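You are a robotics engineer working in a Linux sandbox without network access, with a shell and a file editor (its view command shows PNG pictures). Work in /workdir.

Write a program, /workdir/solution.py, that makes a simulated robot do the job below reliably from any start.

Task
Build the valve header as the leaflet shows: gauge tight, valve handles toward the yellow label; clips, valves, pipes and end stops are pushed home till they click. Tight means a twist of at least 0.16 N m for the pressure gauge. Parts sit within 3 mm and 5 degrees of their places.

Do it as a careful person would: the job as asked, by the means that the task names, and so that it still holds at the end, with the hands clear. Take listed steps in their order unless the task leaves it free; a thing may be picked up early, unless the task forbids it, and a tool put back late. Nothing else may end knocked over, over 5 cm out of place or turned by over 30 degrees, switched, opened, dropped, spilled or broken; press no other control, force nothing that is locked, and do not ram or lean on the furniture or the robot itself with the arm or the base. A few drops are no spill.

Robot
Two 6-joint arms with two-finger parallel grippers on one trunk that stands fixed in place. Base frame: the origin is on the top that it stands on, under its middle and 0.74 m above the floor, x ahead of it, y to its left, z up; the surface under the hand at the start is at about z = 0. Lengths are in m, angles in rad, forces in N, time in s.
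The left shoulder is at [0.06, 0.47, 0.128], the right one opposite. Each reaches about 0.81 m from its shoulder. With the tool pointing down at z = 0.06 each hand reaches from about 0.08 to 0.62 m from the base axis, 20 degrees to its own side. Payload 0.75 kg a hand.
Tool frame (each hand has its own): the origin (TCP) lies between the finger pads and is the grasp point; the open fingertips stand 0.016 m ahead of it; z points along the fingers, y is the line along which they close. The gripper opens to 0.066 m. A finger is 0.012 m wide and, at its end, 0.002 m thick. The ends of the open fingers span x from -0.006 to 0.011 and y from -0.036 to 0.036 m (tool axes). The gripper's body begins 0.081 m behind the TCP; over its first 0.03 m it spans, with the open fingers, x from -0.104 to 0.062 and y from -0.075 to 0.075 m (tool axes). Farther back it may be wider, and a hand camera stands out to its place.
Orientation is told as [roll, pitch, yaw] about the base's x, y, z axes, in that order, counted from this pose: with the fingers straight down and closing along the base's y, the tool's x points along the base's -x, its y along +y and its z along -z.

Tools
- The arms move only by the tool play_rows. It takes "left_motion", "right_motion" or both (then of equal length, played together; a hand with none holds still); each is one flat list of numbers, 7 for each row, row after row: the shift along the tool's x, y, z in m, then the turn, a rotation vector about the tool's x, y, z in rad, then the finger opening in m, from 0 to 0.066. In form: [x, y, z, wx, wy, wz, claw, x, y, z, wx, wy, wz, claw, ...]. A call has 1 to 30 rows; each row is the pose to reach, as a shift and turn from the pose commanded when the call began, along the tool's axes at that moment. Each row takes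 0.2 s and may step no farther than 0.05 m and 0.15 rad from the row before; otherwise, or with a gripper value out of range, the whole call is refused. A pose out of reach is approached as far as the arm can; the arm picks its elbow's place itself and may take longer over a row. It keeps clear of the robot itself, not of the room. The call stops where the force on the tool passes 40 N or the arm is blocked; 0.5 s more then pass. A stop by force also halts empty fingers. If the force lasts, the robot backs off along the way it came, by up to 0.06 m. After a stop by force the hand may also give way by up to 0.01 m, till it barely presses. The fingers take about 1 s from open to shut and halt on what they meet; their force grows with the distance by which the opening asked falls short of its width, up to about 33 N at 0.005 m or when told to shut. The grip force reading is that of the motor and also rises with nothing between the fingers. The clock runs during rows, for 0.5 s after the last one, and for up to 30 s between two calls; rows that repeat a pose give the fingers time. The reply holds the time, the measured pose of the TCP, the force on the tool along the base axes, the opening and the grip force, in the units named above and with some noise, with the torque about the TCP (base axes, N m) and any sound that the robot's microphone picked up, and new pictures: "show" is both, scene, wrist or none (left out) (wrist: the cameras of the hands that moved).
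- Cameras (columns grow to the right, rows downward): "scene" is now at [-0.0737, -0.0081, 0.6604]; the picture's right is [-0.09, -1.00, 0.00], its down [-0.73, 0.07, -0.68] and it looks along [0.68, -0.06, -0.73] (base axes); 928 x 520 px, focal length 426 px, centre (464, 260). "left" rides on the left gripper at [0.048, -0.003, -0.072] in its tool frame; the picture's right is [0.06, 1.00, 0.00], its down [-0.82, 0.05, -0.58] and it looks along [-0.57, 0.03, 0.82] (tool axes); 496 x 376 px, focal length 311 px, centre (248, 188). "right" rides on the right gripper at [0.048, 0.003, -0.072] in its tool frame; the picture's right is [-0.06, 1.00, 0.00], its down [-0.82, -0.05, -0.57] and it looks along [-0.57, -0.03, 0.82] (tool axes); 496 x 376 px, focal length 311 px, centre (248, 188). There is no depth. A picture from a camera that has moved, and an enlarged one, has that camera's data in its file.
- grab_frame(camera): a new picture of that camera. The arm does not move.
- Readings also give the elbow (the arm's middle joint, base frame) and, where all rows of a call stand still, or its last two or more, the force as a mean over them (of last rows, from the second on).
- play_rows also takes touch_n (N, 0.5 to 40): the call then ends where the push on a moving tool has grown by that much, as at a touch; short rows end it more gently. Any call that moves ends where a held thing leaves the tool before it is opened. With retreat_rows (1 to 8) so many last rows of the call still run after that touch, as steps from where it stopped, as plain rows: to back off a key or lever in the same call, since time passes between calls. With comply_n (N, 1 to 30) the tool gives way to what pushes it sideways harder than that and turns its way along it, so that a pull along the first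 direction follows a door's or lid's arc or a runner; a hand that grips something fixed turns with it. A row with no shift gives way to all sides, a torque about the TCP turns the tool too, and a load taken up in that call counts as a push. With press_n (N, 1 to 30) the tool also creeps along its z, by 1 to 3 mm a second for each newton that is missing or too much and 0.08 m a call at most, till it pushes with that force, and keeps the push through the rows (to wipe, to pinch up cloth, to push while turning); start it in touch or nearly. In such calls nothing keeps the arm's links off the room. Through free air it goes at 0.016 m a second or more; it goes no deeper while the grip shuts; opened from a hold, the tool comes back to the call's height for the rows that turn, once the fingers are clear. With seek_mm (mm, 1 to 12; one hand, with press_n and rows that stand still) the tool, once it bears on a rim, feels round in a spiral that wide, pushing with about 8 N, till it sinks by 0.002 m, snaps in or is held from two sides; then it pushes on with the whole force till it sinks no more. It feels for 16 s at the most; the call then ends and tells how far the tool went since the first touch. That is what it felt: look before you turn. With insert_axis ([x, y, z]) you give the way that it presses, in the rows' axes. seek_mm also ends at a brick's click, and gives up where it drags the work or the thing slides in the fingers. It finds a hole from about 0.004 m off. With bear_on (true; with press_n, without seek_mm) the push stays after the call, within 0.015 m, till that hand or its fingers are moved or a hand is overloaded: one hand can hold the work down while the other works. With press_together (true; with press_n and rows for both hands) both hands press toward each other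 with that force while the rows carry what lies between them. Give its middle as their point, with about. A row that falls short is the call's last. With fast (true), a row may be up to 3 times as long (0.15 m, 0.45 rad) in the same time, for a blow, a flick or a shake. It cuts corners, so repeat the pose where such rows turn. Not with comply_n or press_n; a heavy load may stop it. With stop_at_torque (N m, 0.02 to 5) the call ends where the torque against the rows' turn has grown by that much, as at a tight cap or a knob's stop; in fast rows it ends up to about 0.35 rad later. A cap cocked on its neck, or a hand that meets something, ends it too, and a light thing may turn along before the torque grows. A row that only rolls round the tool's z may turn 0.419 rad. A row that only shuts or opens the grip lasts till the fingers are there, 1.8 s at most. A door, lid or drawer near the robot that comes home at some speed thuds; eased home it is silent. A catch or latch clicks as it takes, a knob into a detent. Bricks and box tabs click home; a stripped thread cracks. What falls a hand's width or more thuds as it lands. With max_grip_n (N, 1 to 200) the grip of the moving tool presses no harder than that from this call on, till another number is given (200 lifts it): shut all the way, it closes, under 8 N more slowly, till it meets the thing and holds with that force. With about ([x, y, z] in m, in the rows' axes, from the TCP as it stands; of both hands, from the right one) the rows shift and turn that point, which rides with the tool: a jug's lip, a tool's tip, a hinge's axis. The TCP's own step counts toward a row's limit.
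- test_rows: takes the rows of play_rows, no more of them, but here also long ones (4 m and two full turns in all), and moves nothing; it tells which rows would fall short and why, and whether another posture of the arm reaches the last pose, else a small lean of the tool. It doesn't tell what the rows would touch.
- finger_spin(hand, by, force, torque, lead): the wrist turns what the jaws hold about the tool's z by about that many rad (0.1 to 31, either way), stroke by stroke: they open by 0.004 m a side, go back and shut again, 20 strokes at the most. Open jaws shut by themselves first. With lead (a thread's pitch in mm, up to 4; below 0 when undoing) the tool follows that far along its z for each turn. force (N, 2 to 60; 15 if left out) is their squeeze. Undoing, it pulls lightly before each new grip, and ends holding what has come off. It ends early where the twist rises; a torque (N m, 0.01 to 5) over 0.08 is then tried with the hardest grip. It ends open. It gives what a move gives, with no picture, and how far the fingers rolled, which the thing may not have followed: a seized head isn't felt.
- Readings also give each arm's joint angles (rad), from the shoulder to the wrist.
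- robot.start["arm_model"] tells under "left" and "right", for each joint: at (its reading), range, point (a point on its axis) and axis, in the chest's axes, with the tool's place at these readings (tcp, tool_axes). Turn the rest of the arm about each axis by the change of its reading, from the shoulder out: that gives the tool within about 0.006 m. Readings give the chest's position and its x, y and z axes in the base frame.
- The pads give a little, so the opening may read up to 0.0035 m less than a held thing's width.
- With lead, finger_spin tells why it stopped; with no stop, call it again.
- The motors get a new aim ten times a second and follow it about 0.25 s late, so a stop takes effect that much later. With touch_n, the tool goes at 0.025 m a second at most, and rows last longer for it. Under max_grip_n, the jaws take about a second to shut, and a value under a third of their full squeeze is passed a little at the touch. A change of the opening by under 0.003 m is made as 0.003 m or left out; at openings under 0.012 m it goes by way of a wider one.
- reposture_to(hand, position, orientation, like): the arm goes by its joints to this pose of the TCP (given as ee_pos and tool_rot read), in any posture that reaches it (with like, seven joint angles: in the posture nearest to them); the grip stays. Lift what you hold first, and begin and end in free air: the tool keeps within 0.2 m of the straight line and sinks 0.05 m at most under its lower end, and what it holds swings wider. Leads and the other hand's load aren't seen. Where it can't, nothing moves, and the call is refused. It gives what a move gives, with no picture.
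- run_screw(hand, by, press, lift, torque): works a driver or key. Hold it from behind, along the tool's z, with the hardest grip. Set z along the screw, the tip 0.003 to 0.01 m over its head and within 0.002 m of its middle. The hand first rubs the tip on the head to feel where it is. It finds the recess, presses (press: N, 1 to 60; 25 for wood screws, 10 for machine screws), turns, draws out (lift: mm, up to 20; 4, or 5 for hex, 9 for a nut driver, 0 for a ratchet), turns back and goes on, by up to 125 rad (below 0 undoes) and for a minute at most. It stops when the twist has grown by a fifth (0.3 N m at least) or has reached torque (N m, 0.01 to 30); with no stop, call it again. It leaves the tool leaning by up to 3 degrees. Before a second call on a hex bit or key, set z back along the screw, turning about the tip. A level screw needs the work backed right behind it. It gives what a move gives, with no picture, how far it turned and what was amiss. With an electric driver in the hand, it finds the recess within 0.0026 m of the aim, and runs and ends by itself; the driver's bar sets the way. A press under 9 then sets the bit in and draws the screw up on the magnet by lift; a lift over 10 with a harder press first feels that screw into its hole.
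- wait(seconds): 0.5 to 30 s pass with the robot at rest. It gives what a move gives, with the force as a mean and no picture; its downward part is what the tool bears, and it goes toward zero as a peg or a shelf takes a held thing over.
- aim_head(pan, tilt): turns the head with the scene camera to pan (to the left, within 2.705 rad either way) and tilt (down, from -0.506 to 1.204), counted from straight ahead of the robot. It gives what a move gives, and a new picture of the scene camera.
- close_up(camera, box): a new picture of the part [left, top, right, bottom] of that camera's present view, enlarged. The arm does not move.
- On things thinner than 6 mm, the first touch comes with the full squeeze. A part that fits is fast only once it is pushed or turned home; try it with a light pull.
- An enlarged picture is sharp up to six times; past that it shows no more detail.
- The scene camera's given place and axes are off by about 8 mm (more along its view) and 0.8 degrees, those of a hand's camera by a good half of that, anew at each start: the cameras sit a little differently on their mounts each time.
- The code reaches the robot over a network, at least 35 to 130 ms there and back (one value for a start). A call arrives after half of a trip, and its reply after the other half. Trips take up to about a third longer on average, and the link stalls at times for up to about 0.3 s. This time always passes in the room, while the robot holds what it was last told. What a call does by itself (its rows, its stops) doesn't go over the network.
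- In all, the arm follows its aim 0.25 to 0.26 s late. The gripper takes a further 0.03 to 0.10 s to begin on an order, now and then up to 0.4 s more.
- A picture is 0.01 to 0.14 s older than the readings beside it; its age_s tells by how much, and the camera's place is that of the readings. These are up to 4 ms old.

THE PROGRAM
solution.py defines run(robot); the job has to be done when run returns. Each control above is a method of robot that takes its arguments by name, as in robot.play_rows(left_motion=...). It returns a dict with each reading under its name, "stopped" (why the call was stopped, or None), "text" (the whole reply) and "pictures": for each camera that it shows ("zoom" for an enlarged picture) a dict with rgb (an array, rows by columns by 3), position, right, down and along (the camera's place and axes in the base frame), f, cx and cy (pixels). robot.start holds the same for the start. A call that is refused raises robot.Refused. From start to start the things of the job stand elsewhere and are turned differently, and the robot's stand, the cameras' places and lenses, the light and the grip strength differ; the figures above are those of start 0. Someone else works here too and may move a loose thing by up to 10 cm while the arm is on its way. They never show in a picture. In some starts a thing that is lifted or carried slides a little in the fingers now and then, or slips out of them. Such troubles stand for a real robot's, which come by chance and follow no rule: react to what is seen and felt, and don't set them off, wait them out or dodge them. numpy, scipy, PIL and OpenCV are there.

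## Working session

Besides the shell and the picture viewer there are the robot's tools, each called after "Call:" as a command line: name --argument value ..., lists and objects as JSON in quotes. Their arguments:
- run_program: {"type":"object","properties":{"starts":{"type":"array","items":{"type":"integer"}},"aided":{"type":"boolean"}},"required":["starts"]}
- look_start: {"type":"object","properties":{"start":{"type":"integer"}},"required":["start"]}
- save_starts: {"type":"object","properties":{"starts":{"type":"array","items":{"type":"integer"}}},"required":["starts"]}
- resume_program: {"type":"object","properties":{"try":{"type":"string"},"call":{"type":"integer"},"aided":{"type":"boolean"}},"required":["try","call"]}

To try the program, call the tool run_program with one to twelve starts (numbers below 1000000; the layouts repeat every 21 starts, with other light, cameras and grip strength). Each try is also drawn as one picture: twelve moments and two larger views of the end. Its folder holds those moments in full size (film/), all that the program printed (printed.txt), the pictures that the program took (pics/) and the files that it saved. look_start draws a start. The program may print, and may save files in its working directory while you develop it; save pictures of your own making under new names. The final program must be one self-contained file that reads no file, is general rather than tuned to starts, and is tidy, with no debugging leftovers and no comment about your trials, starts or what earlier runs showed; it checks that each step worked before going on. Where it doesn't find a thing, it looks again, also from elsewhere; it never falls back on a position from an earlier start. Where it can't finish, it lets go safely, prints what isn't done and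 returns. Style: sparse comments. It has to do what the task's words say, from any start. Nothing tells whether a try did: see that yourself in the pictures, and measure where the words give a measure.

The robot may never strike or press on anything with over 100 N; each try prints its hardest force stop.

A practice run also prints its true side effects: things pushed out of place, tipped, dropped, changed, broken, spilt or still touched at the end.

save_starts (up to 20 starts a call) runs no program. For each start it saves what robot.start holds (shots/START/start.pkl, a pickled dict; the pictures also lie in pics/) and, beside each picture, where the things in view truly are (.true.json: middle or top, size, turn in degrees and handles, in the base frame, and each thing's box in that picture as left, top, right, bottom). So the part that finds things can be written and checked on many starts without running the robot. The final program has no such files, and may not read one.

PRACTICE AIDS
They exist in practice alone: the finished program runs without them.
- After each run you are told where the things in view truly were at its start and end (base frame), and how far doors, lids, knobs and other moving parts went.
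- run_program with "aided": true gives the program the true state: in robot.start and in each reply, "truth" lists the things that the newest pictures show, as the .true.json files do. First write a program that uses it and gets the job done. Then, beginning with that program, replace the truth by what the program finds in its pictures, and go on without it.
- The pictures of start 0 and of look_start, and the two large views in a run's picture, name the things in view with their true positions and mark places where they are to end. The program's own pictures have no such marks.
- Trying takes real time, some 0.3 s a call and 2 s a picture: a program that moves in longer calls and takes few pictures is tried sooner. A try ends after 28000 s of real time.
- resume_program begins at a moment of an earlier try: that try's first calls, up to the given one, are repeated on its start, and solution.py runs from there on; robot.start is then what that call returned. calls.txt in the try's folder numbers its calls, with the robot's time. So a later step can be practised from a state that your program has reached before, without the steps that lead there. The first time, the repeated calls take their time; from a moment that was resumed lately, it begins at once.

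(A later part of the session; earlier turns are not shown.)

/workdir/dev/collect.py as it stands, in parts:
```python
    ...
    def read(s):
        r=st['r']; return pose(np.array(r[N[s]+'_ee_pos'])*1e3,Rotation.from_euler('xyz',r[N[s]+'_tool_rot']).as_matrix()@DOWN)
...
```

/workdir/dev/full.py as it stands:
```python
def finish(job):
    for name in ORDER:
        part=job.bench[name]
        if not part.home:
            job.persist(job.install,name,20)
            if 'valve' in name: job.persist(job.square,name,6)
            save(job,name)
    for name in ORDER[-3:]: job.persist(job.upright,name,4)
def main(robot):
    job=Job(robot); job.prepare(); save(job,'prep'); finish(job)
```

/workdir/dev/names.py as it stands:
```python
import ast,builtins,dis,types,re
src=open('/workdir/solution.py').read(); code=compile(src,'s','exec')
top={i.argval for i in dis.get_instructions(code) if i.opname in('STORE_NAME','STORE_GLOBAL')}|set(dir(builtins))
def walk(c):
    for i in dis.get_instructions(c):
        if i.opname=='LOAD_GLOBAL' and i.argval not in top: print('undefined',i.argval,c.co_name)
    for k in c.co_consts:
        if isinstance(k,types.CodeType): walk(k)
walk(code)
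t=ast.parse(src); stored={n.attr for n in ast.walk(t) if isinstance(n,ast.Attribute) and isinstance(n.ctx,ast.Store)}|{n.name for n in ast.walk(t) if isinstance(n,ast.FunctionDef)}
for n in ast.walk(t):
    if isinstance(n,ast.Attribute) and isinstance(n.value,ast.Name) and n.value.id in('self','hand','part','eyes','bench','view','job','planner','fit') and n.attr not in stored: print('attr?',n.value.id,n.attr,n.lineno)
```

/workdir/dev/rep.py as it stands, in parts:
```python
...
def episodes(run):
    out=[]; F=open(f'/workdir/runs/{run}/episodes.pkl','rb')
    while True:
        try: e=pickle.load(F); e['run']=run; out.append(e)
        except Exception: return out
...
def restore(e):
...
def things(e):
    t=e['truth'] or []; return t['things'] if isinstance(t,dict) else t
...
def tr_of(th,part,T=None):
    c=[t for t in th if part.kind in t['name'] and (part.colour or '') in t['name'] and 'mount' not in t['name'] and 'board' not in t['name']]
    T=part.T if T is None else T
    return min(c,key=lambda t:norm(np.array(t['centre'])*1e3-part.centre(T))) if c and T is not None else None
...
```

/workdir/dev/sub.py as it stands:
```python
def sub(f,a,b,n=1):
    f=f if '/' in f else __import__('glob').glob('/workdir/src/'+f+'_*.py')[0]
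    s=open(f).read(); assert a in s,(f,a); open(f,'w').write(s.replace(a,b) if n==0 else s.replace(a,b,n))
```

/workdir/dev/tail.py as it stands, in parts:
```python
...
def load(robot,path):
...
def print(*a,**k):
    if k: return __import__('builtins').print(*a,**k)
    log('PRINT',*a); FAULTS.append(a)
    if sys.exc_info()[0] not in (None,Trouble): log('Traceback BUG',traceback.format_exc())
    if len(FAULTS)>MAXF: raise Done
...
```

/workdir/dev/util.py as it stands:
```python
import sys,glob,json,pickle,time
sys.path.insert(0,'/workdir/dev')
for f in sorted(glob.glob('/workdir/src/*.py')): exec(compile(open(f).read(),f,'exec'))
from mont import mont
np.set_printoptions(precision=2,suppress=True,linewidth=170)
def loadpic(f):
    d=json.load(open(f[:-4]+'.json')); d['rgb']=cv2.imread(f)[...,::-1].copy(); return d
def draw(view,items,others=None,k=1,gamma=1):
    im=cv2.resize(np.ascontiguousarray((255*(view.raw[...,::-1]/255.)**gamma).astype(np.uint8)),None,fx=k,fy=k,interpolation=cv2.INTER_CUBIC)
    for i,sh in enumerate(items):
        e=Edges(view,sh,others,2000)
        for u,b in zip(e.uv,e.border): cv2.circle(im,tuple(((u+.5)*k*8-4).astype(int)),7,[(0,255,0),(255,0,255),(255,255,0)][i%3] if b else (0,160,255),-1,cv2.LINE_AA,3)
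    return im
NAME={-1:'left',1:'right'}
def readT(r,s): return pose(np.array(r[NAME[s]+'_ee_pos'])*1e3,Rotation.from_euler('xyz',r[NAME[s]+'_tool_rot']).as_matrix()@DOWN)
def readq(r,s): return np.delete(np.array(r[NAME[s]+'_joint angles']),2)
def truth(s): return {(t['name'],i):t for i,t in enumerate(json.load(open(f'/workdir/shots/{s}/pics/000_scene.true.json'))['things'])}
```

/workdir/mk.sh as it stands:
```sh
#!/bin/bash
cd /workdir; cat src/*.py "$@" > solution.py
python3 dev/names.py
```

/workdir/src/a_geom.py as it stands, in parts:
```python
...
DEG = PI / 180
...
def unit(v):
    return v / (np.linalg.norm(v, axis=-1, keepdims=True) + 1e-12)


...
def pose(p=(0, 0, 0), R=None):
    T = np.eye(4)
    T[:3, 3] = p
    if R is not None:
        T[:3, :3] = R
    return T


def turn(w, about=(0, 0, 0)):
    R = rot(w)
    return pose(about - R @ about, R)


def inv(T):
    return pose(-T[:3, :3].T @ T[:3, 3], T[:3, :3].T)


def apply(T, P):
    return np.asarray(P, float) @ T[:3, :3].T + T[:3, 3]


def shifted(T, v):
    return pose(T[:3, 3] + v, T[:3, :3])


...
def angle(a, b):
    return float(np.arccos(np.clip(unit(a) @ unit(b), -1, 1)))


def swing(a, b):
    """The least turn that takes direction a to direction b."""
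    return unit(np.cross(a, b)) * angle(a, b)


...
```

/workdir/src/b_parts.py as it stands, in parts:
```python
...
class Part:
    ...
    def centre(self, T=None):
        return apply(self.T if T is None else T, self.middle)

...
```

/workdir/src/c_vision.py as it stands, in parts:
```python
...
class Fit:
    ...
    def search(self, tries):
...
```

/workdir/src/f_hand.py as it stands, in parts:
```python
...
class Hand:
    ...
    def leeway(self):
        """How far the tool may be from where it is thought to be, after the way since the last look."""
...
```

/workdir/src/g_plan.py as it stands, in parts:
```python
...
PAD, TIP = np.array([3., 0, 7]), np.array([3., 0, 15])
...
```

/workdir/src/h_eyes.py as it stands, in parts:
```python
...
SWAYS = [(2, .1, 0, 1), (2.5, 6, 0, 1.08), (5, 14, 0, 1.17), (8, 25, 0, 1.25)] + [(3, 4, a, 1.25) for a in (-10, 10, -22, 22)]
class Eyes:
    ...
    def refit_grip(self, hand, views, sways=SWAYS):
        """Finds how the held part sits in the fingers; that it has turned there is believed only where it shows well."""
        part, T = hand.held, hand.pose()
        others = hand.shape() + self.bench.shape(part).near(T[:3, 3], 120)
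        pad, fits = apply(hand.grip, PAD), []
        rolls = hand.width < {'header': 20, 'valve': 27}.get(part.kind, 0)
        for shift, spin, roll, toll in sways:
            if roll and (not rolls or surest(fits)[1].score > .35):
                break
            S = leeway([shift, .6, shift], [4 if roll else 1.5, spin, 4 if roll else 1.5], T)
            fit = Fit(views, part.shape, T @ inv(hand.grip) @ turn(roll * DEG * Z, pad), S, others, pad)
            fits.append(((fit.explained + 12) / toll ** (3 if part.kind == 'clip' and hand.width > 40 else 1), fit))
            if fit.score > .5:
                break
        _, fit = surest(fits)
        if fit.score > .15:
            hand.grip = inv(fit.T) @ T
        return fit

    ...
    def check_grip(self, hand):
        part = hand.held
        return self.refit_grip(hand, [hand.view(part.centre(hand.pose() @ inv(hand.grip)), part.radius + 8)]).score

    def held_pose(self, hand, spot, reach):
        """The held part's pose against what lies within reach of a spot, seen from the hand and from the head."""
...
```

```bash
cd /workdir && for r in 067_start230:490:545 067_start227:455:495 067_start226:605:650 067_start242:622:660; do IFS=: read d a b <<<"$r"; echo == $d; awk -F'[][]' -v a=$a -v b=$b '$2>=a && $2<=b' runs/$d/log.txt | grep -E "held|tap|sway|grip|feel|put" | cut -c1-170; done; sed -n 1,120p src/g_plan.py
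```

```text
== 067_start230
[495]   grip 0.41 w14.6 [ 0.8 -0.1 -0.3][ 0.1 -0.   0.1] true[521. 285.  88.] 90.0 1
[495]  put True [408.9 -33.9 117.5] z [ 1.6 -6.2 -7.7] 0s
[496] NOTE sway red [ 0.3 -0.1 -0. ] 0.57 true[431. -27. 105.] 89.0 1
[498]   grip 0.45 w14.6 [-0.  -0.1  0. ][-0. -0. -0.] true[422. -27. 194.] 134.0 0
[502]   held 0.44 off [0.  1.1 1.1] tilt [-0.4 -0.3] yaw -0.3 dgrip [ 0.2 -1.1  0. ][0.6 0.1 0.4] true[424. -27. 186.] 135.0 1
[503]     tap [0. 0.] -> [ 1.4  0.5 16.4] F [ 0.7  0.3 -1.4]
[504]     tap [-0.9 -0.2] -> [-0.1 -0.2 17.2] F [ 0.1 -1.4  0.4]
[505]     tap [-2.2 -0.1] -> [-1.6 -1.3 18.1] F [0.3 0.1 0.3]
[506]     tap [-1.8  1.2] -> [-0.   2.4 18.3] F [ 1.3 -0.5  0.7]
[506] NOTE feel red pipe False 4
[509] NOTE sway red [-0.5  0.2 -0. ] 0.56 true[431. -27. 105.] 90.0 1
[511]   grip 0.45 w14.6 [-0.   0.1  0. ][-0.1 -0.  -0.1] true[423. -25. 192.] 135.0 1
[515]   held 0.45 off [0.3 0.8 0.1] tilt [ 0.5 -0.3] yaw -0.4 dgrip [ 0.   0.5 -0. ][-0.3  0.  -0.2] true[423. -26. 186.] 135.0 1
[516]     tap [-1.2  0.4] -> [ 0.8 -1.3 16.8] F [ 4.5 -5.2  0. ]
[517]     tap [-1.7  0.9] -> [-2.5  0.2 17.9] F [-5.3  6.3 -1.8]
[518]     tap [-0.4  1. ] -> [ 1.3  0.  16.7] F [ 4.8 -3.8  1.9]
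[519]     tap [-1.3  1.1] -> [-1.  -0.3 17.9] F [ 1.  -2.2  1.1]
[519] NOTE feel red pipe False 4
[522] NOTE sway red [-0.7  0.2 -0. ] 0.56 true[431. -27. 105.] 89.0 1
[524]   grip 0.47 w14.6 [-0.1  0.3  0.1][-0.2  0.  -0.1] true[422. -26. 191.] 135.0 1
[528]   held 0.45 off [-0.   0.4  1.4] tilt [-0.2 -0.3] yaw -0.6 dgrip [ 0.1 -0.4 -0.2][ 0.2 -0.   0.1] true[424. -27. 186.] 135.0 0
[529]     tap [-0.8  0.8] -> [-0.5  2.1 13.4] F [ 0.2 -0.1 -0.7]
[529] NOTE feel red pipe True 1
== 067_start227
[457]   grip 0.29 w14.3 [0.  0.8 0.1][-0.5 -0.  -0.8] true[522. 184.  87.] 90.0 1
[457]  put True [ 434.6 -128.5  117.5] z [ 6.1 -5.7 -5.6] 0s
[458] NOTE sway red [ 0.2  0.3 -0. ] 0.55 true[ 431. -128.  105.] 89.0 0
[461]   grip 0.40 w14.3 [-0.2  0.9  0.2][-0.3 -0.  -0.4] true[ 425. -121.  190.] 151.0 2
[465]   held 0.26 off [-0.4  4.1 -2.1] tilt [ 0.2 -0.2] yaw 0.8 dgrip [ 0.8 -0.4 -1.6][ 0.1 -0.   0.1] true[ 424. -123.  182.] 151.0 2
[468]   held 0.23 off [-1.6 -0.  -1.4] tilt [-0.1 -0.9] yaw 0.3 dgrip [-0.  -1.1  0.1][ 0.4 -0.   0.7] true[ 422. -128.  183.] 150.0 2
[471]   held 0.19 off [-0.  -1.   2.4] tilt [0.4 0.9] yaw 0.3 dgrip [-0.3  1.1  0.4][-0.5 -0.  -0.6] true[ 425. -127.  187.] 150.0 1
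[472]     tap [0. 0.] -> [ 0.5 -0.4 16.6] F [ 2.5 -4.7  2. ]
[473]     tap [-1.4  0.2] -> [-1.   1.  17.3] F [0.3 2.3 1.2]
[474]     tap [-1.5 -0.6] -> [-1.2 -0.4 15.6] F [ 5.3 -9.7  0.4]
[475]     tap [1.3 0.2] -> [ 3.3 -1.2 17.9] F [ 0.5 -1.5  0.1]
[475] NOTE feel red pipe False 4
[478] NOTE sway red [ 0.2  0.3 -0. ] 0.52 true[ 431. -128.  105.] 89.0 0
[480]   grip 0.39 w14.3 [-0.6  0.1  0.9][ 0.  -0.   0.1] true[ 426. -124.  192.] 151.0 1
[484]   held 0.24 off [-2.2  1.1  2.6] tilt [-0.2 -0.1] yaw 0.5 dgrip [ 0.8 -0.4 -1.5][ 0.1 -0.   0.1] true[ 423. -126.  187.] 151.0 1
[487]   held 0.19 off [-0.2 -1.9  0.9] tilt [-0.2 -0.3] yaw 0.4 dgrip [-0.3  0.   0.5][ 0.1 -0.   0.1] true[ 424. -130.  186.] 150.0 1
[490]   held 0.22 off [ 0.2 -1.2  1.4] tilt [0.  0.5] yaw 0.4 dgrip [ 0.6 -0.2 -1.1][ 0. -0.  0.] true[ 425. -128.  185.] 151.0 1
[491]     tap [1.2 0.4] -> [ 2.6 -0.2 18.3] F [ 2.2 -3.5  0. ]
[492]     tap [0.3 0.6] -> [-2.5  1.3 10.2] F [-3.8  8.  -4.4]
[492] NOTE feel red pipe True 2
== 067_start226
[608]   grip 0.38 w22.5 [ 0.6 -0.2  0.2][ 0.7 -0.   0.6] true[ 642. -130.   52.] 180.0 0
[608]  put True [435.2 -33.1 187. ] z [ 1.8  6.1 -7.7] 0s
[609] NOTE sway red [-0.1  0.  -0. ] 0.59 true[423. -27. 160.] 118.0 0
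[611]   grip 0.39 w22.5 [ 0.1  0.6 -0.1][-1.4 -0.  -1.1] true[424. -25. 227.] -150.0 1
[615]   held 0.40 off [ 1.5  0.6 -1.9] tilt [-2.6 -7.1] yaw -0.7 dgrip [2.5 0.  1.3][-0.2  8.1 -0.1] true[424. -27. 217.] -151.0 1
[618]   held 0.38 off [-0.2 -1.5  1.2] tilt [-0.1 -0.1] yaw -0.7 dgrip [ 0.2  0.  -0.2][-0.1  0.  -0.1] true[423. -28. 220.] -151.0 8
[621]   held 0.37 off [ 0.  -0.9  1.3] tilt [ 0.2 -0.3] yaw -0.8 dgrip [-0.   0.   0.1][-0.1  0.  -0.1] true[423. -28. 221.] -151.0 8
[622]     tap [0. 0.] -> [-1.   1.  17.5] F [1.3 1.1 5.4]
[623]     tap [ 0.8 -0.8] -> [ 1.5 -0.8 17.5] F [-1.  -1.7  1.4]
[624]     tap [-0.4 -0.6] -> [-1.8  0.2 17.7] F [-3.4 -3.2  0. ]
[625]     tap [ 0.9 -0.5] -> [ 2.2 -0.5 17.4] F [3.8 2.  5. ]
[625] NOTE feel red stop False 4
[628] NOTE sway red [ 0.   0.2 -0. ] 0.58 true[424. -27. 160.] 118.0 0
[630]   grip 0.53 w22.5 [-1.9  0.   0.4][-0.1 -3.7 -0. ] true[423. -27. 226.] -150.0 8
[634]   held 0.54 off [ 1.8 -0.1  1.3] tilt [-0.1  0. ] yaw -0.0 dgrip [ 0.7 -0.1 -0.9][0.2 0.  0. ] true[425. -27. 221.] -150.0 5
[637]   held 0.53 off [ 0.4 -1.4 -0.5] tilt [0.1 0.2] yaw -0.0 dgrip [-0.1  0.   0.1][-0.   0.  -0.1] true[424. -28. 219.] -150.0 5
[640]   held 0.51 off [-0.4 -1.3 -2.5] tilt [0.1 0.2] yaw 0.1 dgrip [-0. -0.  0.][0.1 0.  0. ] true[423. -28. 217.] -150.0 5
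[641]     tap [0. 0.] -> [-1.5 -0.6  6.3] F [-2.1 -1.9 -4.2]
[641] NOTE feel red stop True 1
== 067_start242
[629]   grip 0.60 w23.0 [ 0.2 -0.   0.5][ 0.7 -0.   0.4] true[513. 412.  38.] -117.0 0
[629]  put True [418.9  26.8 187. ] z [ 1.4 -5.4 -8.3] 0s
[630] NOTE sway white [-0.1  0.7 -0. ] 0.53 true[425.  27. 161.] 150.0 1
[632]   grip 0.27 w22.7 [ 0.  0. -0.][-0.  0. -0.] true[424.  26. 228.] -102.0 1
[636]   held 0.38 off [0.8 0.2 1. ] tilt [1.3 0.5] yaw 0.7 dgrip [ 0.   0.3 -0. ][-0.7  0.  -0.5] true[426.  28. 220.] -101.0 1
[637]     tap [0. 0.] -> [-1.   0.2 16.4] F [-1.6  0.9 -0.3]
[638]     tap [ 1.2 -0.1] -> [ 1.   1.7 16.3] F [-6.8  7.3 -1.9]
[639]     tap [ 1.1 -1. ] -> [ 0.8 -2.3 16.4] F [ 5.3 -5.1  7.2]
[640]     tap [ 1.1 -0.1] -> [ 1.1  0.4 16.2] F [ 4.2 -3.1  3.3]
[640] NOTE feel white stop False 4
[643] NOTE sway white [ 0.1 -0.8 -0. ] 0.51 true[425.  26. 160.] 150.0 0
[645]   grip 0.37 w22.7 [ 0.  -0.1  0.1][0. 0. 0.] true[428.  25. 223.] -101.0 1
[649]   held 0.38 off [1.2 0.8 0.6] tilt [0.6 0.1] yaw 0.5 dgrip [ 0.1  0.2 -0.2][-0.4  0.  -0.3] true[427.  27. 220.] -101.0 1
[652]   held 0.40 off [ 0.3  0.2 -0.2] tilt [ 0. -0.] yaw 0.4 dgrip [0. 0. 0.][-0. -0. -0.] true[425.  26. 219.] -101.0 1
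[653]     tap [-0.4 -0.4] -> [-2.6  1.4  7.6] F [-5.5  5.  -5.2]
[653] NOTE feel white stop True 1


# ---------------------------------------------------------------- grips and plans

PAD, TIP = np.array([3., 0, 7]), np.array([3., 0, 15])
BACK, SPARE, SNUG = 55., 12., 7.
REGRIP, HARD = 6., 20.
SLIDE, LIFT, PLACE = range(3)
# how far over its seat a part meets the rim
DEPTH = {'header': 26., 'clip': 7.5, 'gauge': 6., 'valve': 16.5, 'pipe': 18.5, 'stop': 15.5}


class Grips:
    """Tool poses in a part's axes, as kinds by twins, with their widths and costs; firm ones will do to fit it."""

    def __init__(self, part):
        rows = []
        for centre, across, width, cost, firm, *shallow in self.pinches(part):
            along = unit(np.cross(across, -Z if abs(across[2]) < .9 else X))
            base = np.c_[along, across, np.cross(along, across)]
            for pitch in np.arange(-180, 180, 7.5 if part.kind == 'valve' else 5.625 if part.round else 11.25):
                for flip in (0, PI)[:1 if part.round and abs(across[2]) < .9 else 2]:
                    R = base @ rot(pitch * DEG * Y) @ rot(flip * Z)
                    rows.append((pose(centre - R @ (PAD + sum(shallow) * Z), R), width, cost, firm))
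        T, self.width, self.cost, self.firm = (np.array(a) for a in zip(*rows))
        free = np.ones(len(T), bool)
        for back in (0, 8, 18, 32):
            P = hand_points(T @ pose(-back * Z), np.minimum(self.width + SPARE, OPEN))
            free &= (part.shape.gaps(P) - HAND[:, 4] - WARY[:len(HAND)] / 2).min(1) > .3
        faces = np.array([(x, s, 15 - b, .1 * b + 1.3) for b in (-2, 2, 6, 12, 20, 30) for s in (-1, 1)
                          for x in np.linspace(-3.5 - .36 * b, 9.5 + .25 * b, 5)])
        P = np.tile(faces[:, :3], (len(T), 1, 1))
        P[..., 1] *= self.width[:, None] / 2 + faces[:, 3]
        P = P @ np.swapaxes(T[:, :3, :3], 1, 2) + T[:, None, :3, 3]
        free &= part.shape.gaps(P).min(1) > 0
        self.width, self.cost, self.firm = self.width[free], self.cost[free], self.firm[free]
        self.T = part.twins @ T[free, None]

    @staticmethod
    def pinches(part):
        p = lambda *v: np.array(v, float)
        if part.kind == 'header':
            yield from ((p(0, y, 1), X, 25.4, 0, True) for y in (-5,))
            yield from ((p(0, -23, 27.5), heading(a * DEG), 15.8, 3, True) for a in range(0, 180, 15))
        elif part.kind == 'clip':
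            yield p(0, 0, 12), X, 45, 0, True
            yield p(0, 0, 15), Y, 20, 1.5, False
            yield from ((p(0, 0, z), X, 45, 2, False, 4) for z in (5, 9))
            yield from ((p(0, 0, 15), heading((90 + a) * DEG), 20 + .65 * abs(a), 2 + abs(a) / 10, False) for a in (-32, -16, 16, 32))
            yield from ((p(15, 0, 15), heading((90 + a) * DEG), 20 + .5 * abs(a), 5 + abs(a) / 10, False, 2) for a in range(-32, 33, 16))
        elif part.kind == 'gauge':
            yield p(.8, 0, 45), Y, 50, 0, True
            yield p(.8, 0, 50), X, 22.5, 0, True
            yield from ((p(.8, 0, 45), rot(a * DEG * X) @ Y, 50, abs(a) / 30, True) for a in (-50, -25, 25, 50))
            yield from ((p(0, 0, 8), heading(a * DEG), 21.4, 4, False) for a in (60, 90, 120))
        elif part.kind == 'valve':
            yield from ((p(0, 0, 31) + 6.6 * heading(a * DEG), heading(a * DEG), 37.3, 0, True) for a in (-16.3, 0, 16.3))
            yield from ((p(0, 0, z), Y, 23, .5, True) for z in (24, 38))
            yield from ((p(0, 0, z), heading(a * DEG), 24, 2.5, z > 31) for z in (6, 55) for a in range(15, 180, 30))
            yield from ((p(0, 0, z), heading(a * DEG), 24, 4, False, 4) for z in (7, 54) for a in (-42, -9, 9, 42))
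            yield p(0, 0, 31), Z, 62, 9, False
        elif part.kind == 'pipe':
            yield from ((p(0, 0, z), Y, 16, cost, True) for z, cost in ((55, 0), (70, .3)))
        else:
            yield from ((p(0, 0, z), Y, 24, cost, True) for z, cost in ((12.5, 0), (8, .5)))
            yield p(0, 0, 11), Z, 22, 2, False
            yield p(0, 0, 16), Y, 24, 3, False, 4


def clearance(obstacles, P, radii, reach=25.):
    """Least gap between balls (poses by balls by 3) and the obstacles or the table, for each pose."""
    least = np.minimum(P[..., 2] - radii, reach)
    lo, hi = obstacles.hulls().min(1), obstacles.hulls().max(1)
    flat, r = P.reshape(-1, 3), np.broadcast_to(radii, P.shape[:-1]).ravel()
    least = least.ravel()
    pad = (r + reach)[:, None]
    upper, lower = flat + pad, flat - pad
    for k in np.flatnonzero((lo < upper.max(0)).all(1) & (hi > lower.min(0)).all(1)):
        i = np.flatnonzero(upper[:, 1] > lo[k, 1])
        i = i[(lower[i] < hi[k]).all(1) & (upper[i] > lo[k]).all(1)]
        if len(i):
            least[i] = np.minimum(least[i], obstacles.only([k]).distance(flat[i])[0] - r[i])
    return least.reshape(P.shape[:-1]).min(-1)


def lift_of(part):
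    return max(DEPTH[part.kind] + 12, 22)


def free_spots(bench, part):
    """A level spot with room for a part in each zone of the table."""
    tall = bench.shape(part)
    tall = tall.only(tall.hulls()[..., 2].max(1) > BOARD_TOP + 3)
    spots = np.array([(x, y, 0.) for x in np.arange(300, 601, 20) for y in np.arange(-480, 481, 20)])
    spots[:, 2] = [bench.ground(p) for p in spots]
    margin = min(part.radius, 40) + 22
    level = [all(bench.ground(p + margin * heading(a)) == p[2] for a in np.arange(8) * PI / 4) for p in spots]
    space = tall.gaps(spots + 12 * Z)
    merit = np.where(level & (space > margin - 5) & (spots[:, 2] <= BOARD_TOP), np.minimum(space, 75), -np.inf)
    merit -= ramp(np.hypot(spots[:, 0] - 60, np.abs(spots[:, 1]) - 470), 480, 720) * 25
    if part.T is not None:
        merit -= np.linalg.norm(spots - part.centre(), axis=1) / 40
    zone = np.digitize(spots[:, 1], [-330, -170, -50, 50, 170, 330]) + 7 * ((spots[:, 0] < MIDDLE[0]) & (np.abs(spots[:, 1]) < 330))
    best = [np.where(zone == z, merit, -np.inf) for z in np.unique(zone)]
    return [spots[m.argmax()] for m in best if m.max() > -np.inf]


def drag_way(bench, part, side):
    """Shifts along which the header can be slid toward a shoulder, round what is in the way, and the toll up to each."""
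    shifts = np.mgrid[-200:201:8, -200:201:8, :1].reshape(3, -1).T.astype(float)
    shifts = shifts[np.argsort(np.linalg.norm(shifts, axis=1))]
    near = bench.shape(part)
    near = near.only(near.hulls()[..., 2].max(1) > part.foot(part.T) + 3)
    gaps = clearance(near, apply(part.T, np.outer(np.linspace(-156, 138, 50), Y)) + shifts[:, None], 15.)
    ground = bench.ground(part.centre() + shifts)
    free = (gaps > min(3, gaps[0] - .5)) & (ground == ground[0])
    steps = cdist(shifts[free], shifts[free])
    cost, before = dijkstra((steps < 12) * steps * (1 + 4 * ramp(gaps[free], 10, 3)), indices=0, return_predecessors=True)
    way = [(np.maximum(stretch(side, part.centre() + shifts[free]), 580) + cost / 12).argmin()]
    while way[0]:
```

```bash
cd /workdir && cat > /tmp/g3.py <<'E'
exec(open('/workdir/dev/rep.py').read())
import sys
for d in sorted(glob.glob('/workdir/runs/06[57]_*')):
  run=os.path.basename(d); seq={}
  for e in episodes(run):
    if e['name'] not in('check_grip','held_pose','leans'): continue
    L,a,k=pickle.loads(e['head'])
    for h in L['hands']:
        if h['held'] and h['held'].split()[-1] in('pipe','stop'):
            P=inv(h['grip']); ax=P[:3,2]
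            c=P[:3,3]+ax*((PAD-P[:3,3])@ax)
            seq.setdefault(h['held']+' '+h['name'][0],[]).append('%.1f/%.1f'%(c[1],np.arcsin(ax[1])/DEG))
  for k,v in seq.items(): print(run[4:],k,*v[1:10], '...', v[-1] if len(v)>10 else '')
E
python3 /tmp/g3.py | cut -c1-150
```

```text
start105 red pipe l 0.1/0.1 0.1/0.1 0.2/-0.2 ... 
start105 white pipe l 0.1/0.4 0.1/0.4 0.1/0.3 ... 
start105 blue pipe l 0.0/-0.2 0.0/-0.2 0.1/-0.2 0.1/-0.2 0.1/-0.2 ... 
start105 red stop r -0.2/-0.1 -0.2/-0.1 -0.1/-0.2 -0.1/-0.1 -0.2/0.0 ... 
start105 white stop l 0.1/0.2 0.1/0.2 0.1/0.2 ... 
start105 blue stop r -0.2/1.4 -0.2/1.4 -0.2/1.9 -0.2/1.8 ... 
start1057 red pipe l 0.2/0.7 0.2/0.7 0.2/0.5 0.1/0.6 0.1/0.6 0.2/0.2 0.2/0.2 0.2/0.2 0.3/-0.2 ... 0.3/-0.2
start1057 white pipe l 0.1/0.0 0.1/0.0 0.1/0.0 ... 
start1057 blue pipe l 0.2/0.3 0.2/0.3 0.2/0.1 ... 
start1057 red stop r -0.2/-0.1 -0.2/-0.1 -0.1/-0.3 ... 
start1057 white stop l 0.2/0.6 0.2/0.6 0.2/0.7 ... 
start1057 blue stop r -0.5/2.4 -0.5/2.4 -0.4/1.8 -0.5/1.5 ... 
start1059 red pipe l -0.0/1.1 -0.0/1.1 -0.0/0.8 -0.0/0.8 ... 
start1059 white pipe l -0.0/-0.4 -0.0/-0.4 -0.0/-0.3 -0.4/0.4 ... 
start1059 blue pipe l -0.0/0.1 -0.0/0.1 -0.1/0.1 ... 
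start1059 red stop r -0.1/-0.1 -0.1/-0.1 -0.1/-0.1 ... 
start1059 white stop l 0.1/-0.1 0.1/-0.1 0.1/-0.1 ... 
start1059 blue stop r 0.2/-0.1 0.2/-0.1 -0.1/1.3 -0.1/1.9 -0.2/2.3 ... 
start106 red pipe l 0.1/-1.2 0.1/-1.2 -0.1/-0.5 -0.0/-0.7 -0.0/-0.7 ... 
start106 white pipe l -0.1/-0.6 -0.1/-0.6 0.0/-0.9 -0.0/-0.9 ... 
start106 blue pipe l -0.2/-0.8 -0.2/-0.8 -0.2/-0.9 ... 
start106 red stop r -0.0/-0.0 -0.0/-0.0 -0.0/-0.0 0.0/-0.2 -0.0/-0.1 ... 
start106 white stop l -0.0/0.3 -0.0/0.3 -0.1/0.9 0.0/-0.8 0.0/-0.9 ... 
start106 blue stop r 0.1/0.3 0.1/0.3 -0.0/0.4 -0.0/0.5 ... 
start110 red pipe l 0.1/0.7 0.1/0.7 0.0/0.6 0.0/0.5 ... 
start110 white pipe l -0.1/-0.3 -0.1/-0.3 -0.1/-0.2 ... 
start110 blue pipe l -0.0/-0.0 -0.0/-0.0 0.0/-0.1 ... 
start110 red stop r -0.1/-0.3 -0.0/0.0 -0.0/-0.0 -0.0/-0.0 -0.0/-0.2 ... 
start110 white stop l -0.0/-0.1 -0.0/-0.1 -0.0/0.3 -0.0/-0.0 ... 
start110 blue stop r 0.0/0.0 0.0/0.0 0.1/0.1 ... 
start123 red pipe l -0.1/-0.8 -0.1/-0.8 -0.1/-0.7 ... 
start123 white pipe l -0.1/-0.5 -0.1/-0.5 -0.1/-0.5 ... 
start123 blue pipe l -0.2/-0.9 -0.2/-0.9 -0.2/-0.8 ... 
start123 red stop r -0.0/-0.4 -0.0/-0.4 0.0/-0.3 0.0/-0.5 ... 
start123 white stop l 0.0/-1.2 0.0/-1.2 -0.0/-1.4 0.0/-1.2 ... 
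start123 blue stop r 0.1/0.3 0.1/0.3 0.0/0.3 0.2/-0.4 0.3/-1.4 0.3/-1.6 0.3/-1.6 0.3/-1.6 ... 
start124 red pipe l -0.0/0.4 -0.0/0.4 0.0/0.0 0.1/-0.1 0.1/-0.1 ... 
start124 white pipe l 0.0/0.3 0.0/0.3 0.0/0.3 ... 
start124 blue pipe l 0.0/-0.2 0.0/-0.2 0.0/-0.2 0.0/-0.2 0.0/-0.2 ... 
start124 red stop r -0.1/0.7 -0.1/0.7 -0.0/0.9 0.0/1.3 ... 
start124 white stop l 0.0/0.2 0.0/0.2 0.1/0.1 0.1/-0.2 ... 
start124 blue stop r -0.1/-0.1 -0.1/-0.1 -0.1/-0.1 -0.1/-0.2 -0.2/-0.2 ... 
start129 red pipe l 0.1/-0.1 0.1/-0.1 -0.1/0.1 ... 
start129 white pipe l -0.1/0.6 -0.1/0.6 -0.1/0.3 -0.0/0.2 0.0/0.1 ... 
start129 blue pipe l -0.1/1.1 -0.1/1.1 -0.2/1.0 -0.3/1.0 -0.4/1.1 ... 
start129 red stop r 0.0/-1.0 0.0/-1.0 0.1/-0.8 ... 
start129 white stop l 0.0/0.4 0.0/0.4 0.0/0.3 0.0/0.1 0.1/-0.9 ... 
start129 blue stop r 0.0/-0.4 -0.0/0.2 0.0/0.1 0.0/0.1 0.1/0.1 0.1/0.0 0.1/0.1 ... 
start221 red pipe l 0.1/0.5 0.1/0.5 0.1/0.2 -0.4/1.0 -0.3/0.9 -0.5/1.3 -0.5/1.3 -0.7/1.0 -1.0/1.5 ... 0.0/-0.7
start221 white pipe l 0.1/0.5 0.1/0.5 0.1/0.4 -0.2/0.9 -0.4/1.1 ... 
start221 blue pipe l 0.1/0.0 0.1/0.0 0.2/-0.1 0.0/0.3 0.0/0.4 ... 
start221 red stop r -0.1/-0.2 -0.1/-0.2 -0.0/-0.2 -0.0/-0.3 -0.0/-0.4 0.0/-0.5 0.0/-0.5 -0.0/-0.6 0.0/-0.6 ... -0.0/-0.5
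start221 white stop l -0.1/-0.4 -0.1/-0.4 -0.1/-0.6 ... 
start221 blue stop r 0.2/-1.0 0.2/-1.0 -0.0/-0.1 -0.0/-0.3 -0.0/-0.4 ... 
start224 red pipe l -0.1/0.4 -0.1/0.4 -0.2/0.5 -0.4/0.8 ... 
start224 white pipe l 0.2/0.6 0.2/0.6 0.2/0.5 ... 
start224 blue pipe l 0.3/0.3 0.3/0.3 0.2/0.4 0.2/0.3 0.2/0.2 ... 
start224 red stop r -0.1/-0.1 -0.1/-0.1 -0.1/-0.0 ... 
start224 white stop l 0.0/-0.3 0.0/-0.3 0.0/-0.4 0.0/-0.8 0.0/-1.2 ... 
start224 blue stop r 0.0/-0.4 0.0/-0.4 0.0/-0.3 0.0/-0.4 0.2/-1.7 ... 
start225 red pipe l 0.0/-0.3 0.0/-0.3 -0.1/-0.0 -0.0/-0.3 0.0/-0.3 ... 
start225 white pipe l -0.0/-0.4 -0.0/-0.4 0.1/-0.6 ... 
start225 blue pipe l -0.0/-0.1 -0.0/-0.1 -0.0/-0.1 -0.4/0.4 ... 
start225 red stop r -0.1/-0.1 -0.1/-0.1 -0.1/-0.2 ... 
start225 white stop l 0.1/0.4 0.1/0.4 0.1/0.6 0.0/1.2 ... 
start225 blue stop r -0.1/-0.3 -0.1/-0.3 -0.1/-0.1 -0.1/-0.3 -0.1/-0.6 ... 
start226 red pipe l -0.0/0.2 -0.0/0.2 0.0/-0.1 0.0/-0.0 ... 
start226 white pipe l 0.2/0.7 0.2/0.7 0.2/0.6 0.1/0.8 0.1/0.8 ... 
start226 blue pipe l -0.0/-0.1 -0.0/-0.1 0.1/0.2 0.3/0.0 ... 
start226 red stop r -0.1/1.2 -0.1/1.2 0.1/-0.5 0.1/-0.7 0.1/-0.9 0.1/-1.0 0.1/-1.0 0.1/-1.1 0.0/-0.9 ... 0.0/-1.0
start226 white stop l 0.0/-0.3 0.0/-0.3 0.1/-0.4 0.1/-0.5 ... 
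start226 blue stop r -0.1/1.1 -0.1/1.1 -0.1/1.0 ... 
start227 red pipe l 0.0/-1.0 0.0/-1.0 0.4/-1.6 0.2/-1.4 -0.1/-0.5 0.3/-1.3 0.3/-1.3 0.4/-1.2 0.1/-1.1 ... 0.3/-0.9
start227 white pipe l -0.1/0.1 -0.1/0.1 -0.0/-0.1 0.0/-0.2 -0.0/-0.1 ... 
start227 blue pipe l -0.1/0.5 -0.1/0.5 -0.1/0.2 ... 
start227 red stop r -0.0/0.4 -0.0/0.4 -0.0/0.6 -0.1/0.7 -0.0/0.6 ... 
start227 white stop l 0.1/-1.6 0.1/-1.6 -0.0/0.2 ... 
start227 blue stop r 0.2/0.1 0.2/0.1 0.2/0.0 0.2/-0.3 ... 
start230 red pipe l 0.0/0.4 0.0/0.4 -0.0/0.4 -0.4/1.1 -0.4/1.1 -0.4/0.9 -0.3/0.6 -0.3/0.6 -0.2/0.4 ... 
start230 white pipe l -0.0/0.4 -0.0/0.4 -0.0/0.3 -0.4/1.0 -0.4/1.1 ... 
start230 blue pipe l 0.1/0.4 0.1/0.4 0.1/0.3 0.0/0.4 ... 
start230 red stop r -0.1/0.5 -0.1/0.5 -0.1/0.5 0.0/-0.2 0.1/-0.6 ... 
start230 white stop l -0.0/-0.4 -0.0/-0.4 -0.0/-0.4 ... 
start230 blue stop r 0.1/0.9 -0.0/0.2 -0.2/0.1 -0.2/0.1 -0.2/0.2 ... 
start242 red pipe l 0.1/0.5 0.1/0.5 0.2/0.1 ... 
start242 white pipe l 0.0/-0.0 0.0/-0.0 0.1/0.0 ... 
start242 blue pipe l 0.2/0.1 0.2/0.1 0.2/0.0 0.2/0.1 0.2/0.1 ... 
start242 red stop r -0.0/0.1 -0.0/0.1 -0.0/0.2 -0.0/0.4 ... 
start242 white stop l 0.2/0.8 0.2/0.8 0.2/0.7 0.3/-0.1 0.3/-0.1 0.2/-0.0 0.3/-0.5 ... 
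start242 blue stop r 0.1/-0.7 0.1/-0.7 0.0/-1.2 0.1/-1.0 0.0/-0.0 -0.1/-0.3 -0.1/-0.3 -0.0/-0.5 0.1/-0.5 ... -0.0/-0.2
```

```bash
cd /workdir && cat > /tmp/g4.py <<'E'
exec(open('/workdir/dev/rep.py').read())
import sys
out=[]
for run in sys.argv[2:]:
  for e in episodes(run):
    if e['name']!='held_pose': continue
    L,a,k=pickle.loads(e['head'])
    if not any(h['held'] and h['held'].split()[-1] in('pipe','stop') for h in L['hands']): continue
    job,a,k=restore(e); hand=a[0]; part=hand.held
    T,sc=job.eyes.held_pose(*a,**k)
    t=tr_of(things(e),part,T)
    if t is None: continue
    under=job.bench[part.colour+(' valve' if part.kind=='pipe' else ' pipe')]
    u=tr_of(things(e),under)
    d=part.centre(T)-np.array(t['centre'])*1e3
    du=(apply(under.T,[6.8,0,31]) if part.kind=='pipe' else under.centre())-np.array(u['centre'])*1e3 if u else np.zeros(3)
    out.append((run,e['n'],part.name,d-du,angle(T[:3,2],Z)/DEG,t['tilt'],sc))
pickle.dump(out,open(sys.argv[1],'wb'))
E
(python3 /tmp/g4.py /tmp/o1a.pkl 067_start221 067_start226 067_start227 065_start1057 & python3 /tmp/g4.py /tmp/o1b.pkl 067_start230 067_start242 067_start224 065_start123 065_start129; wait)
cat > /tmp/ed.py <<'E'
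exec(open('dev/sub.py').read())
sub('h','''        pad, fits = apply(hand.grip, PAD), []
''','''        snug = part.round and abs(hand.grip[2, 1]) < .5
        if snug:
            hand.square_grip()
        pad, fits = apply(hand.grip, PAD), []
''')
sub('h','''            S = leeway([shift, .6, shift], [4 if roll else 1.5, spin, 4 if roll else 1.5], T)
''','''            cant = 4 if roll else .6 if snug else 1.5
            S = leeway([shift, .15 if snug else .6, shift], [cant, spin, cant], T)
''')
E
python3 /tmp/ed.py; grep -n "def " src/f_hand.py; sed -n '/def lose/,/^$/p' src/f_hand.py
```

```text
18:def park_pose(side):
25:    def __init__(self, robot, side):
40:    def take(self, reply):
47:    def frames(self, error):
50:    def pose(self, q=None, error=None):
55:    def solve(self, T):
63:    def points(self, q, opening):
66:    def shape(self, T=None):
72:    def strain(self, q):
77:    def slope(self, q):
81:    def leeway(self):
91:    def correct(self, T, cov):
99:    def command(self, q, way, force):
109:    def send(self, aims, opening=None, **options):
132:    def follow(self, path, opening=None, learn=True, **options):
150:    def straight(self, T, step):
159:    def can_slide(self, T):
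162:    def slide(self, T, step, **options):
168:    def reach(self, T, step, within=1.5):
177:    def pushing(self, force):
183:    def bear(self, force):
186:    def tap(self, T, top, soft):
196:    def wriggle(self, T, about):
201:    def rolled(self):
204:    def roll(self, to, rise=0.):
208:    def twist(self, to, limit, stride):
221:    def regrip(self, roll, height):
227:    def wind(self, zero):
242:    def unwind(self, zero, turned):
250:    def raised(self, q, by):
259:    def rise(self, by):
262:    def lift(self, height):
273:    def jaws(self, opening, **options):
278:    def parked(self):
281:    def lose(self):
286:    def rest_at(self, q):
295:    def view(self, around=None, radius=0):
307:def enlarge(robot, camera, T, wide, around, radius, most):
    def lose(self):
        if self.held is not None:
            self.held.T = self.held.last = None
        self.held, self.load = None, 0.
```

```bash
cd /workdir && cat > /tmp/ed.py <<'E'
exec(open('dev/sub.py').read())
sub('f','''    def lose(self):
''','''    def square_grip(self):
        """Takes the axis of a round part to lie midway between the pads, as they force it to."""
        pad, across = apply(self.grip, PAD), unit(self.grip[:3, 1] * [1, 1, 0])
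        self.grip = shifted(turn(swing(self.grip[:3, 1], across), pad) @ self.grip, -(pad @ across) * across)

    def lose(self):
''')
E
python3 /tmp/ed.py; (python3 /tmp/g4.py /tmp/o2a.pkl 067_start221 067_start226 067_start227 065_start1057 & python3 /tmp/g4.py /tmp/o2b.pkl 067_start230 067_start242 067_start224 065_start123 065_start129; wait)
cat > /tmp/c.py <<'E'
import pickle,numpy as np
np.set_printoptions(precision=2,suppress=True)
for v in '12':
    o=pickle.load(open(f'/tmp/o{v}a.pkl','rb'))+pickle.load(open(f'/tmp/o{v}b.pkl','rb'))
    for kind in ('red pipe','white pipe','blue pipe','red stop','white stop','blue stop'):
        q=[x for x in o if x[2]==kind]; d=np.array([x[3] for x in q])
        print(v,kind,len(q),'mean',d.mean(0),'sd',d.std(0),'tilt err %.2f'%np.sqrt(np.mean([(x[4]-x[5])**2 for x in q])),'score %.2f'%np.mean([x[6] for x in q]))
E
python3 /tmp/c.py
```

```text
1 red pipe 36 mean [ 1.38  0.17 -0.56] sd [1.74 0.53 0.68] tilt err 2.09 score 0.37
1 white pipe 19 mean [ 0.27 -0.18  0.12] sd [0.47 0.45 0.51] tilt err 0.68 score 0.36
1 blue pipe 19 mean [ 0.37 -0.25  0.16] sd [0.82 0.63 0.39] tilt err 0.51 score 0.42
1 red stop 24 mean [0.32 0.02 0.08] sd [0.78 0.77 1.13] tilt err 4.16 score 0.50
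1 white stop 17 mean [-0.    0.2   0.54] sd [0.49 0.43 0.5 ] tilt err 0.93 score 0.34
1 blue stop 23 mean [ 0.65  0.26 -0.16] sd [0.64 0.42 0.37] tilt err 1.83 score 0.51
2 red pipe 36 mean [ 0.35  0.31 -0.32] sd [0.71 0.44 0.6 ] tilt err 0.58 score 0.38
2 white pipe 19 mean [ 0.02 -0.2   0.21] sd [0.51 0.44 0.54] tilt err 0.49 score 0.36
2 blue pipe 19 mean [ 0.18 -0.24  0.21] sd [0.78 0.65 0.67] tilt err 0.48 score 0.41
2 red stop 24 mean [0.32 0.03 0.08] sd [0.75 0.74 1.12] tilt err 3.74 score 0.50
2 white stop 17 mean [0.05 0.24 0.53] sd [0.53 0.47 0.54] tilt err 0.68 score 0.34
2 blue stop 23 mean [ 0.6   0.26 -0.11] sd [0.59 0.41 0.35] tilt err 1.60 score 0.50
```

```bash
cd /workdir && cat > /tmp/c.py <<'E'
import pickle,numpy as np
np.set_printoptions(precision=1,suppress=True)
o=pickle.load(open(f'/tmp/o2a.pkl','rb'))+pickle.load(open(f'/tmp/o2b.pkl','rb'))
for x in o:
    if abs(x[4]-x[5])>2: print(x[0],x[1],x[2],x[3],'%.1f'%x[4],x[5],'%.2f'%x[6])
E
python3 /tmp/c.py; ls runs/067_start226/o061[15]*; python3 dev/mont.py /tmp/m.png 3 .8 runs/067_start226/o0611_grip0.jpg runs/067_start226/o0615_heldA0.jpg runs/067_start226/o0615_heldB0.jpg
```

```text
067_start221 786 red stop [ 1.2 -0.7 -2. ] 0.2 6 0.53
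067_start221 789 red stop [ 1.5 -0.7 -1.4] 0.4 5 0.54
067_start221 792 red stop [ 1.7 -1.  -1.2] 0.3 5 0.54
067_start221 805 red stop [ 1.  -1.4 -1.2] 0.6 5 0.55
067_start221 818 red stop [ 1.1 -0.3 -1.1] 0.4 4 0.66
067_start226 615 red stop [-0.1 -0.7  0.6] 7.3 1 0.40
067_start226 618 red stop [-0.3 -0.4  0.7] 1.1 8 0.36
067_start226 621 red stop [-0.   0.1 -0.2] 1.2 8 0.38
067_start226 634 red stop [ 0.7  0.1 -0.1] 0.9 5 0.55
067_start226 637 red stop [ 0.3 -0.1  0.2] 1.1 5 0.51
067_start226 640 red stop [ 0.5 -0.1  0.1] 1.1 5 0.53
067_start227 654 blue stop [ 1.2 -0.1 -0.4] 0.9 3 0.58
067_start230 629 red stop [-0.4  0.3  1.7] 0.6 3 0.51
067_start230 632 red stop [-0.5  0.6  2. ] 1.0 4 0.51
067_start242 603 red stop [ 0.9  0.3 -0.7] 0.2 4 0.45
067_start242 606 red stop [ 0.6  0.5 -1.5] 0.5 4 0.46
067_start242 683 blue stop [-0.5  0.1  0.7] 3.4 1 0.53
065_start123 645 blue stop [ 0.  -0.3 -0.5] 3.6 0 0.63
065_start123 648 blue stop [ 1.   0.4 -0.2] 0.5 4 0.66
065_start123 651 blue stop [ 0.2 -0.  -0.6] 1.0 4 0.64
065_start123 664 blue stop [ 1.6  0.3 -0.6] 1.6 4 0.66
runs/067_start226/o0611_grip0.jpg
runs/067_start226/o0615_heldA0.jpg
runs/067_start226/o0615_heldB0.jpg
```

View /tmp/m.png

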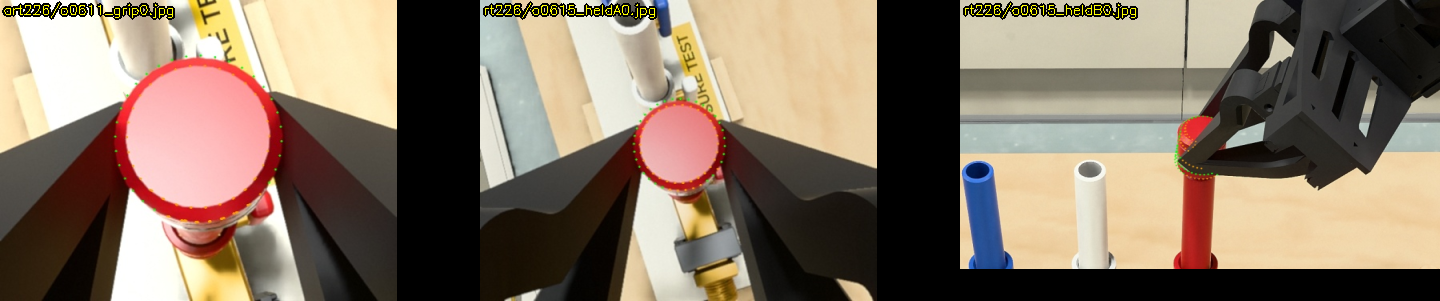

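```bash
cd /workdir && cat > /tmp/g5.py <<'E'
exec(open('/workdir/dev/rep.py').read())
import sys
base=list(SWAYS)
for run in sys.argv[1:]:
  eps=[e for e in episodes(run) if e['name'] in('held_pose','check_grip')]
  carry={}
  for e in eps:
    L,a,k=pickle.loads(e['head'])
    hs=[h for h in L['hands'] if h['held'] and h['held'].split()[-1]=='stop']
    if not hs: continue
    res=[]
    for p in (1,2,4):
        SWAYS[:]=[(a,b,c,t**p) for a,b,c,t in base]
        job,a,k=restore(e); hand=a[0]; part=hand.held
        key=(p,part.name,len(part.used))
        if key in carry:
            # keep this variant's own estimate, up to the part's twin
            G=carry[key]; hand.grip=max(part.twins@G,key=lambda A:np.trace(A[:3,:3].T@hand.grip[:3,:3]))
        if e['name']=='held_pose': T,sc=job.eyes.held_pose(*a,**k)
        else: job.eyes.check_grip(hand); T=hand.pose()@inv(hand.grip)
        carry[key]=hand.grip
        t=tr_of(things(e),part,T)
        if t and e['name']=='held_pose': res.append(angle(T[:3,2],Z)/DEG-t['tilt'])
    if res: print(run,e['n'],part.name,np.round(res,1),flush=True)
E
(python3 /tmp/g5.py 067_start221 067_start226 067_start227 065_start1057 065_start105 065_start106 > /tmp/a.txt & python3 /tmp/g5.py 067_start230 067_start242 067_start224 065_start123 065_start129 067_start225 065_start1059 > /tmp/b.txt; wait); cat /tmp/a.txt /tmp/b.txt | python3 -c "
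import sys,re,numpy as np
L=sys.stdin.read().splitlines(); R=np.array([[float(x) for x in re.search(r'\[(.*)\]',l).group(1).split()] for l in L])
print(len(R),np.sqrt((R**2).mean(0)))
for l,r in zip(L,R):
    if abs(r).max()>2.5: print(l)"
```

```text
89 [2.17436546 1.94138836 1.46509961]
067_start221 786 red stop [-5.8 -5.8 -5.8]
067_start221 789 red stop [-4.6 -4.6 -4.6]
067_start221 792 red stop [-4.7 -4.7 -4.7]
067_start221 805 red stop [-4.4 -4.4 -4.4]
067_start226 615 red stop [ 6.1  6.1 -0.3]
067_start226 618 red stop [-6.9 -6.8  0.1]
067_start226 621 red stop [-6.8 -6.8 -0. ]
067_start226 634 red stop [-4.1 -1.6 -0.5]
067_start226 637 red stop [-3.9 -1.7 -0.3]
067_start226 640 red stop [-3.9 -1.8 -0.3]
067_start230 632 red stop [-3.  -3.  -1.6]
067_start242 603 red stop [-3.8 -3.8 -3.8]
067_start242 606 red stop [-3.5 -3.5 -3.5]
065_start123 645 blue stop [3.5 0.5 0.5]
065_start123 648 blue stop [-3.5 -0.  -0. ]
065_start123 651 blue stop [-3.   0.1  0.1]
067_start225 625 blue stop [-2.9 -2.8 -2.8]
067_start225 628 blue stop [-2.8 -2.8 -2.8]
```

```bash
cd /workdir && cat > /tmp/ed.py <<'E'
exec(open('dev/sub.py').read())
sub('h','''        for shift, spin, roll, toll in sways:
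''','''        doubt = {'stop': 4, 'clip': 3 if hand.width > 40 else 1}.get(part.kind, 1)
        for shift, spin, roll, toll in sways:
''')
sub('h','''toll ** (3 if part.kind == 'clip' and hand.width > 40 else 1), fit))''','''toll ** doubt, fit))''')
E
python3 /tmp/ed.py; ./mk.sh dev/tail.py dev/full.py; awk -F'[][]' '$2>=72 && $2<=104' runs/067_start224/log.txt | cut -c1-210 | head -60; awk -F'[][]' '$2>=196 && $2<=225' runs/067_start227/log.txt | cut -c1-170 | head -50
```

```text
[73] NOTE seated header True 0.37 0.50 [-0.   0.7 -0.7][-0.1  0.1  0. ] true[425.  42.  66.] 90.0 0
[75] SAVED header 75 true[425.  42.  66.] 90.0 0 t=137 real=221 robot=141
[75] plan first clip left w 30.4 firm False cost 14.4 z [ 6.2 -1.5 -7.7] at [602.2  24.8  28.1] False 5s
[77]   locate left 0.12 n21 [ 0.1  0.3 -0. ][-0.1 -0.1  0. ]
[78]   spot first clip False
[78] PRINT first clip: the first clip is not to be seen
[82]   inspect first clip 4 None (array([618.4,  25.1,  19.2]), array([3.4, 0.2, 9.4]))
[82] plan first clip left w 28.0 firm False cost 19.4 z [ 5.7 -2.2 -8. ] at [618.4  25.1  19.2] False 6s
[84]   locate left 0.12 n21 [-0.3  0.4  0.1][ 0.  -0.1  0. ]
[85]   spot first clip [7.  0.2 0.5][ 0.7 -1.2 -0.1]
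[86]     slide [1.1 0.8 1. ][-0.  -0.2 -0.2] F [10.1 -9.9  1.2] load 0.0
[87]   locate left 0.10 n17 [ 0.1  0.6 -0.4][ 0.  -0.   0.1]
[88]   spot first clip [-4.1 -0.7 -1.1][-2.3  9.1 -1. ]
[89]     slide [-1.9  0.8 10. ][ 0.3 -0.2 -0.2] F [-19.1  16.3   1.7] load 0.0
[90]    ! play_rows stopped in row 2 (left hand): the force on the tool passed its limit at 40 N (the readings are from after the  []
[90] PRINT first clip: stopped in row 2 (left hand): the force on the tool passed its limit at 40 N (the readings are from after the stop); the commanded pose is now the measured one
[91]     jaws 51.6 -> 51.6 0.2
[92]     slide [ 0.9 -2.2 -9.6][ 0.4  0.1 -0.5] F [10.8 -8.3  1.7] load 0.0
[96] plan first clip left w 36.0 firm False cost 23.5 z [ 3.7 -4.6 -8.1] at [622.8  24.8  17.9] False 26s
[98]   locate left 0.13 n30 [-0.   0.9 -0.2][ 0.  -0.1 -0. ]
[99]   spot first clip [ 4.9 -0.7  1.5][ 0.5 -9.   1.3]
[100]     slide [-0.1 -0.1  1.4][ 0.  -0.1 -0.1] F [-4.6  3.3 -0.9] load 0.0
[101]   locate left 0.13 n24 [-0.2  0.8 -0.1][ 0.  -0.1  0. ]
[102]   spot first clip [-0.6  0.5 -0.2][-1.4  0.6 -0.9]
[103]     slide [0.7 0.3 2.8][-0.3 -0.2  0. ] F [ 7.1 -5.1  1.1] load 0.0
[104]     slide [0.4 1.3 1.3][ 0.1 -0.2  0. ] F [-2.6  2.6 -0.5] load 0.0
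[196]     jaws 0 -> 21.5 31.8
[197]     twist 0.22 q5 2.47 -> 2.53 z 123.4
[198]     bear 4 [-0.2 -0.   0. ][-0.   0.1  0.2] F [-6.3  7.4  6.1] 
[200]    ! play_rows  ['heard: pop, pop']
[201]    ! play_rows  ['heard: snap, snap']
[205]     twist -0.04 q5 2.53 -> -0.66 z 121.7
[206]     bear 0 [-0.  0. -0.][ 0.1  0.  -0. ] F [ 3.1 -1.7  0.8] pop, popsnap, snap
[207]     jaws 66.0 -> 65.8 0.0
[209]     jaws 0 -> 21.5 31.6
[210]     bear 2 [ 0.  -0.1 -0. ][ 0.  0. -0.] F [-7.3 10.1  2.7] pop, popsnap, snap
[217]     twist -0.02 q5 2.47 -> -0.66 z 123.2
[218]     bear 0 [ 0. -0.  0.][-0.   0.1 -0. ] F [-8.2  8.9  0.3] pop, popsnap, snap
[219]     jaws 66.0 -> 65.7 0.0
[221]     jaws 0 -> 21.3 31.7
[222]     bear 2 [-0.1 -0.  -0.1][0. 0. 0.] F [ 6.9 -8.5 10.3] pop, popsnap, snap
```

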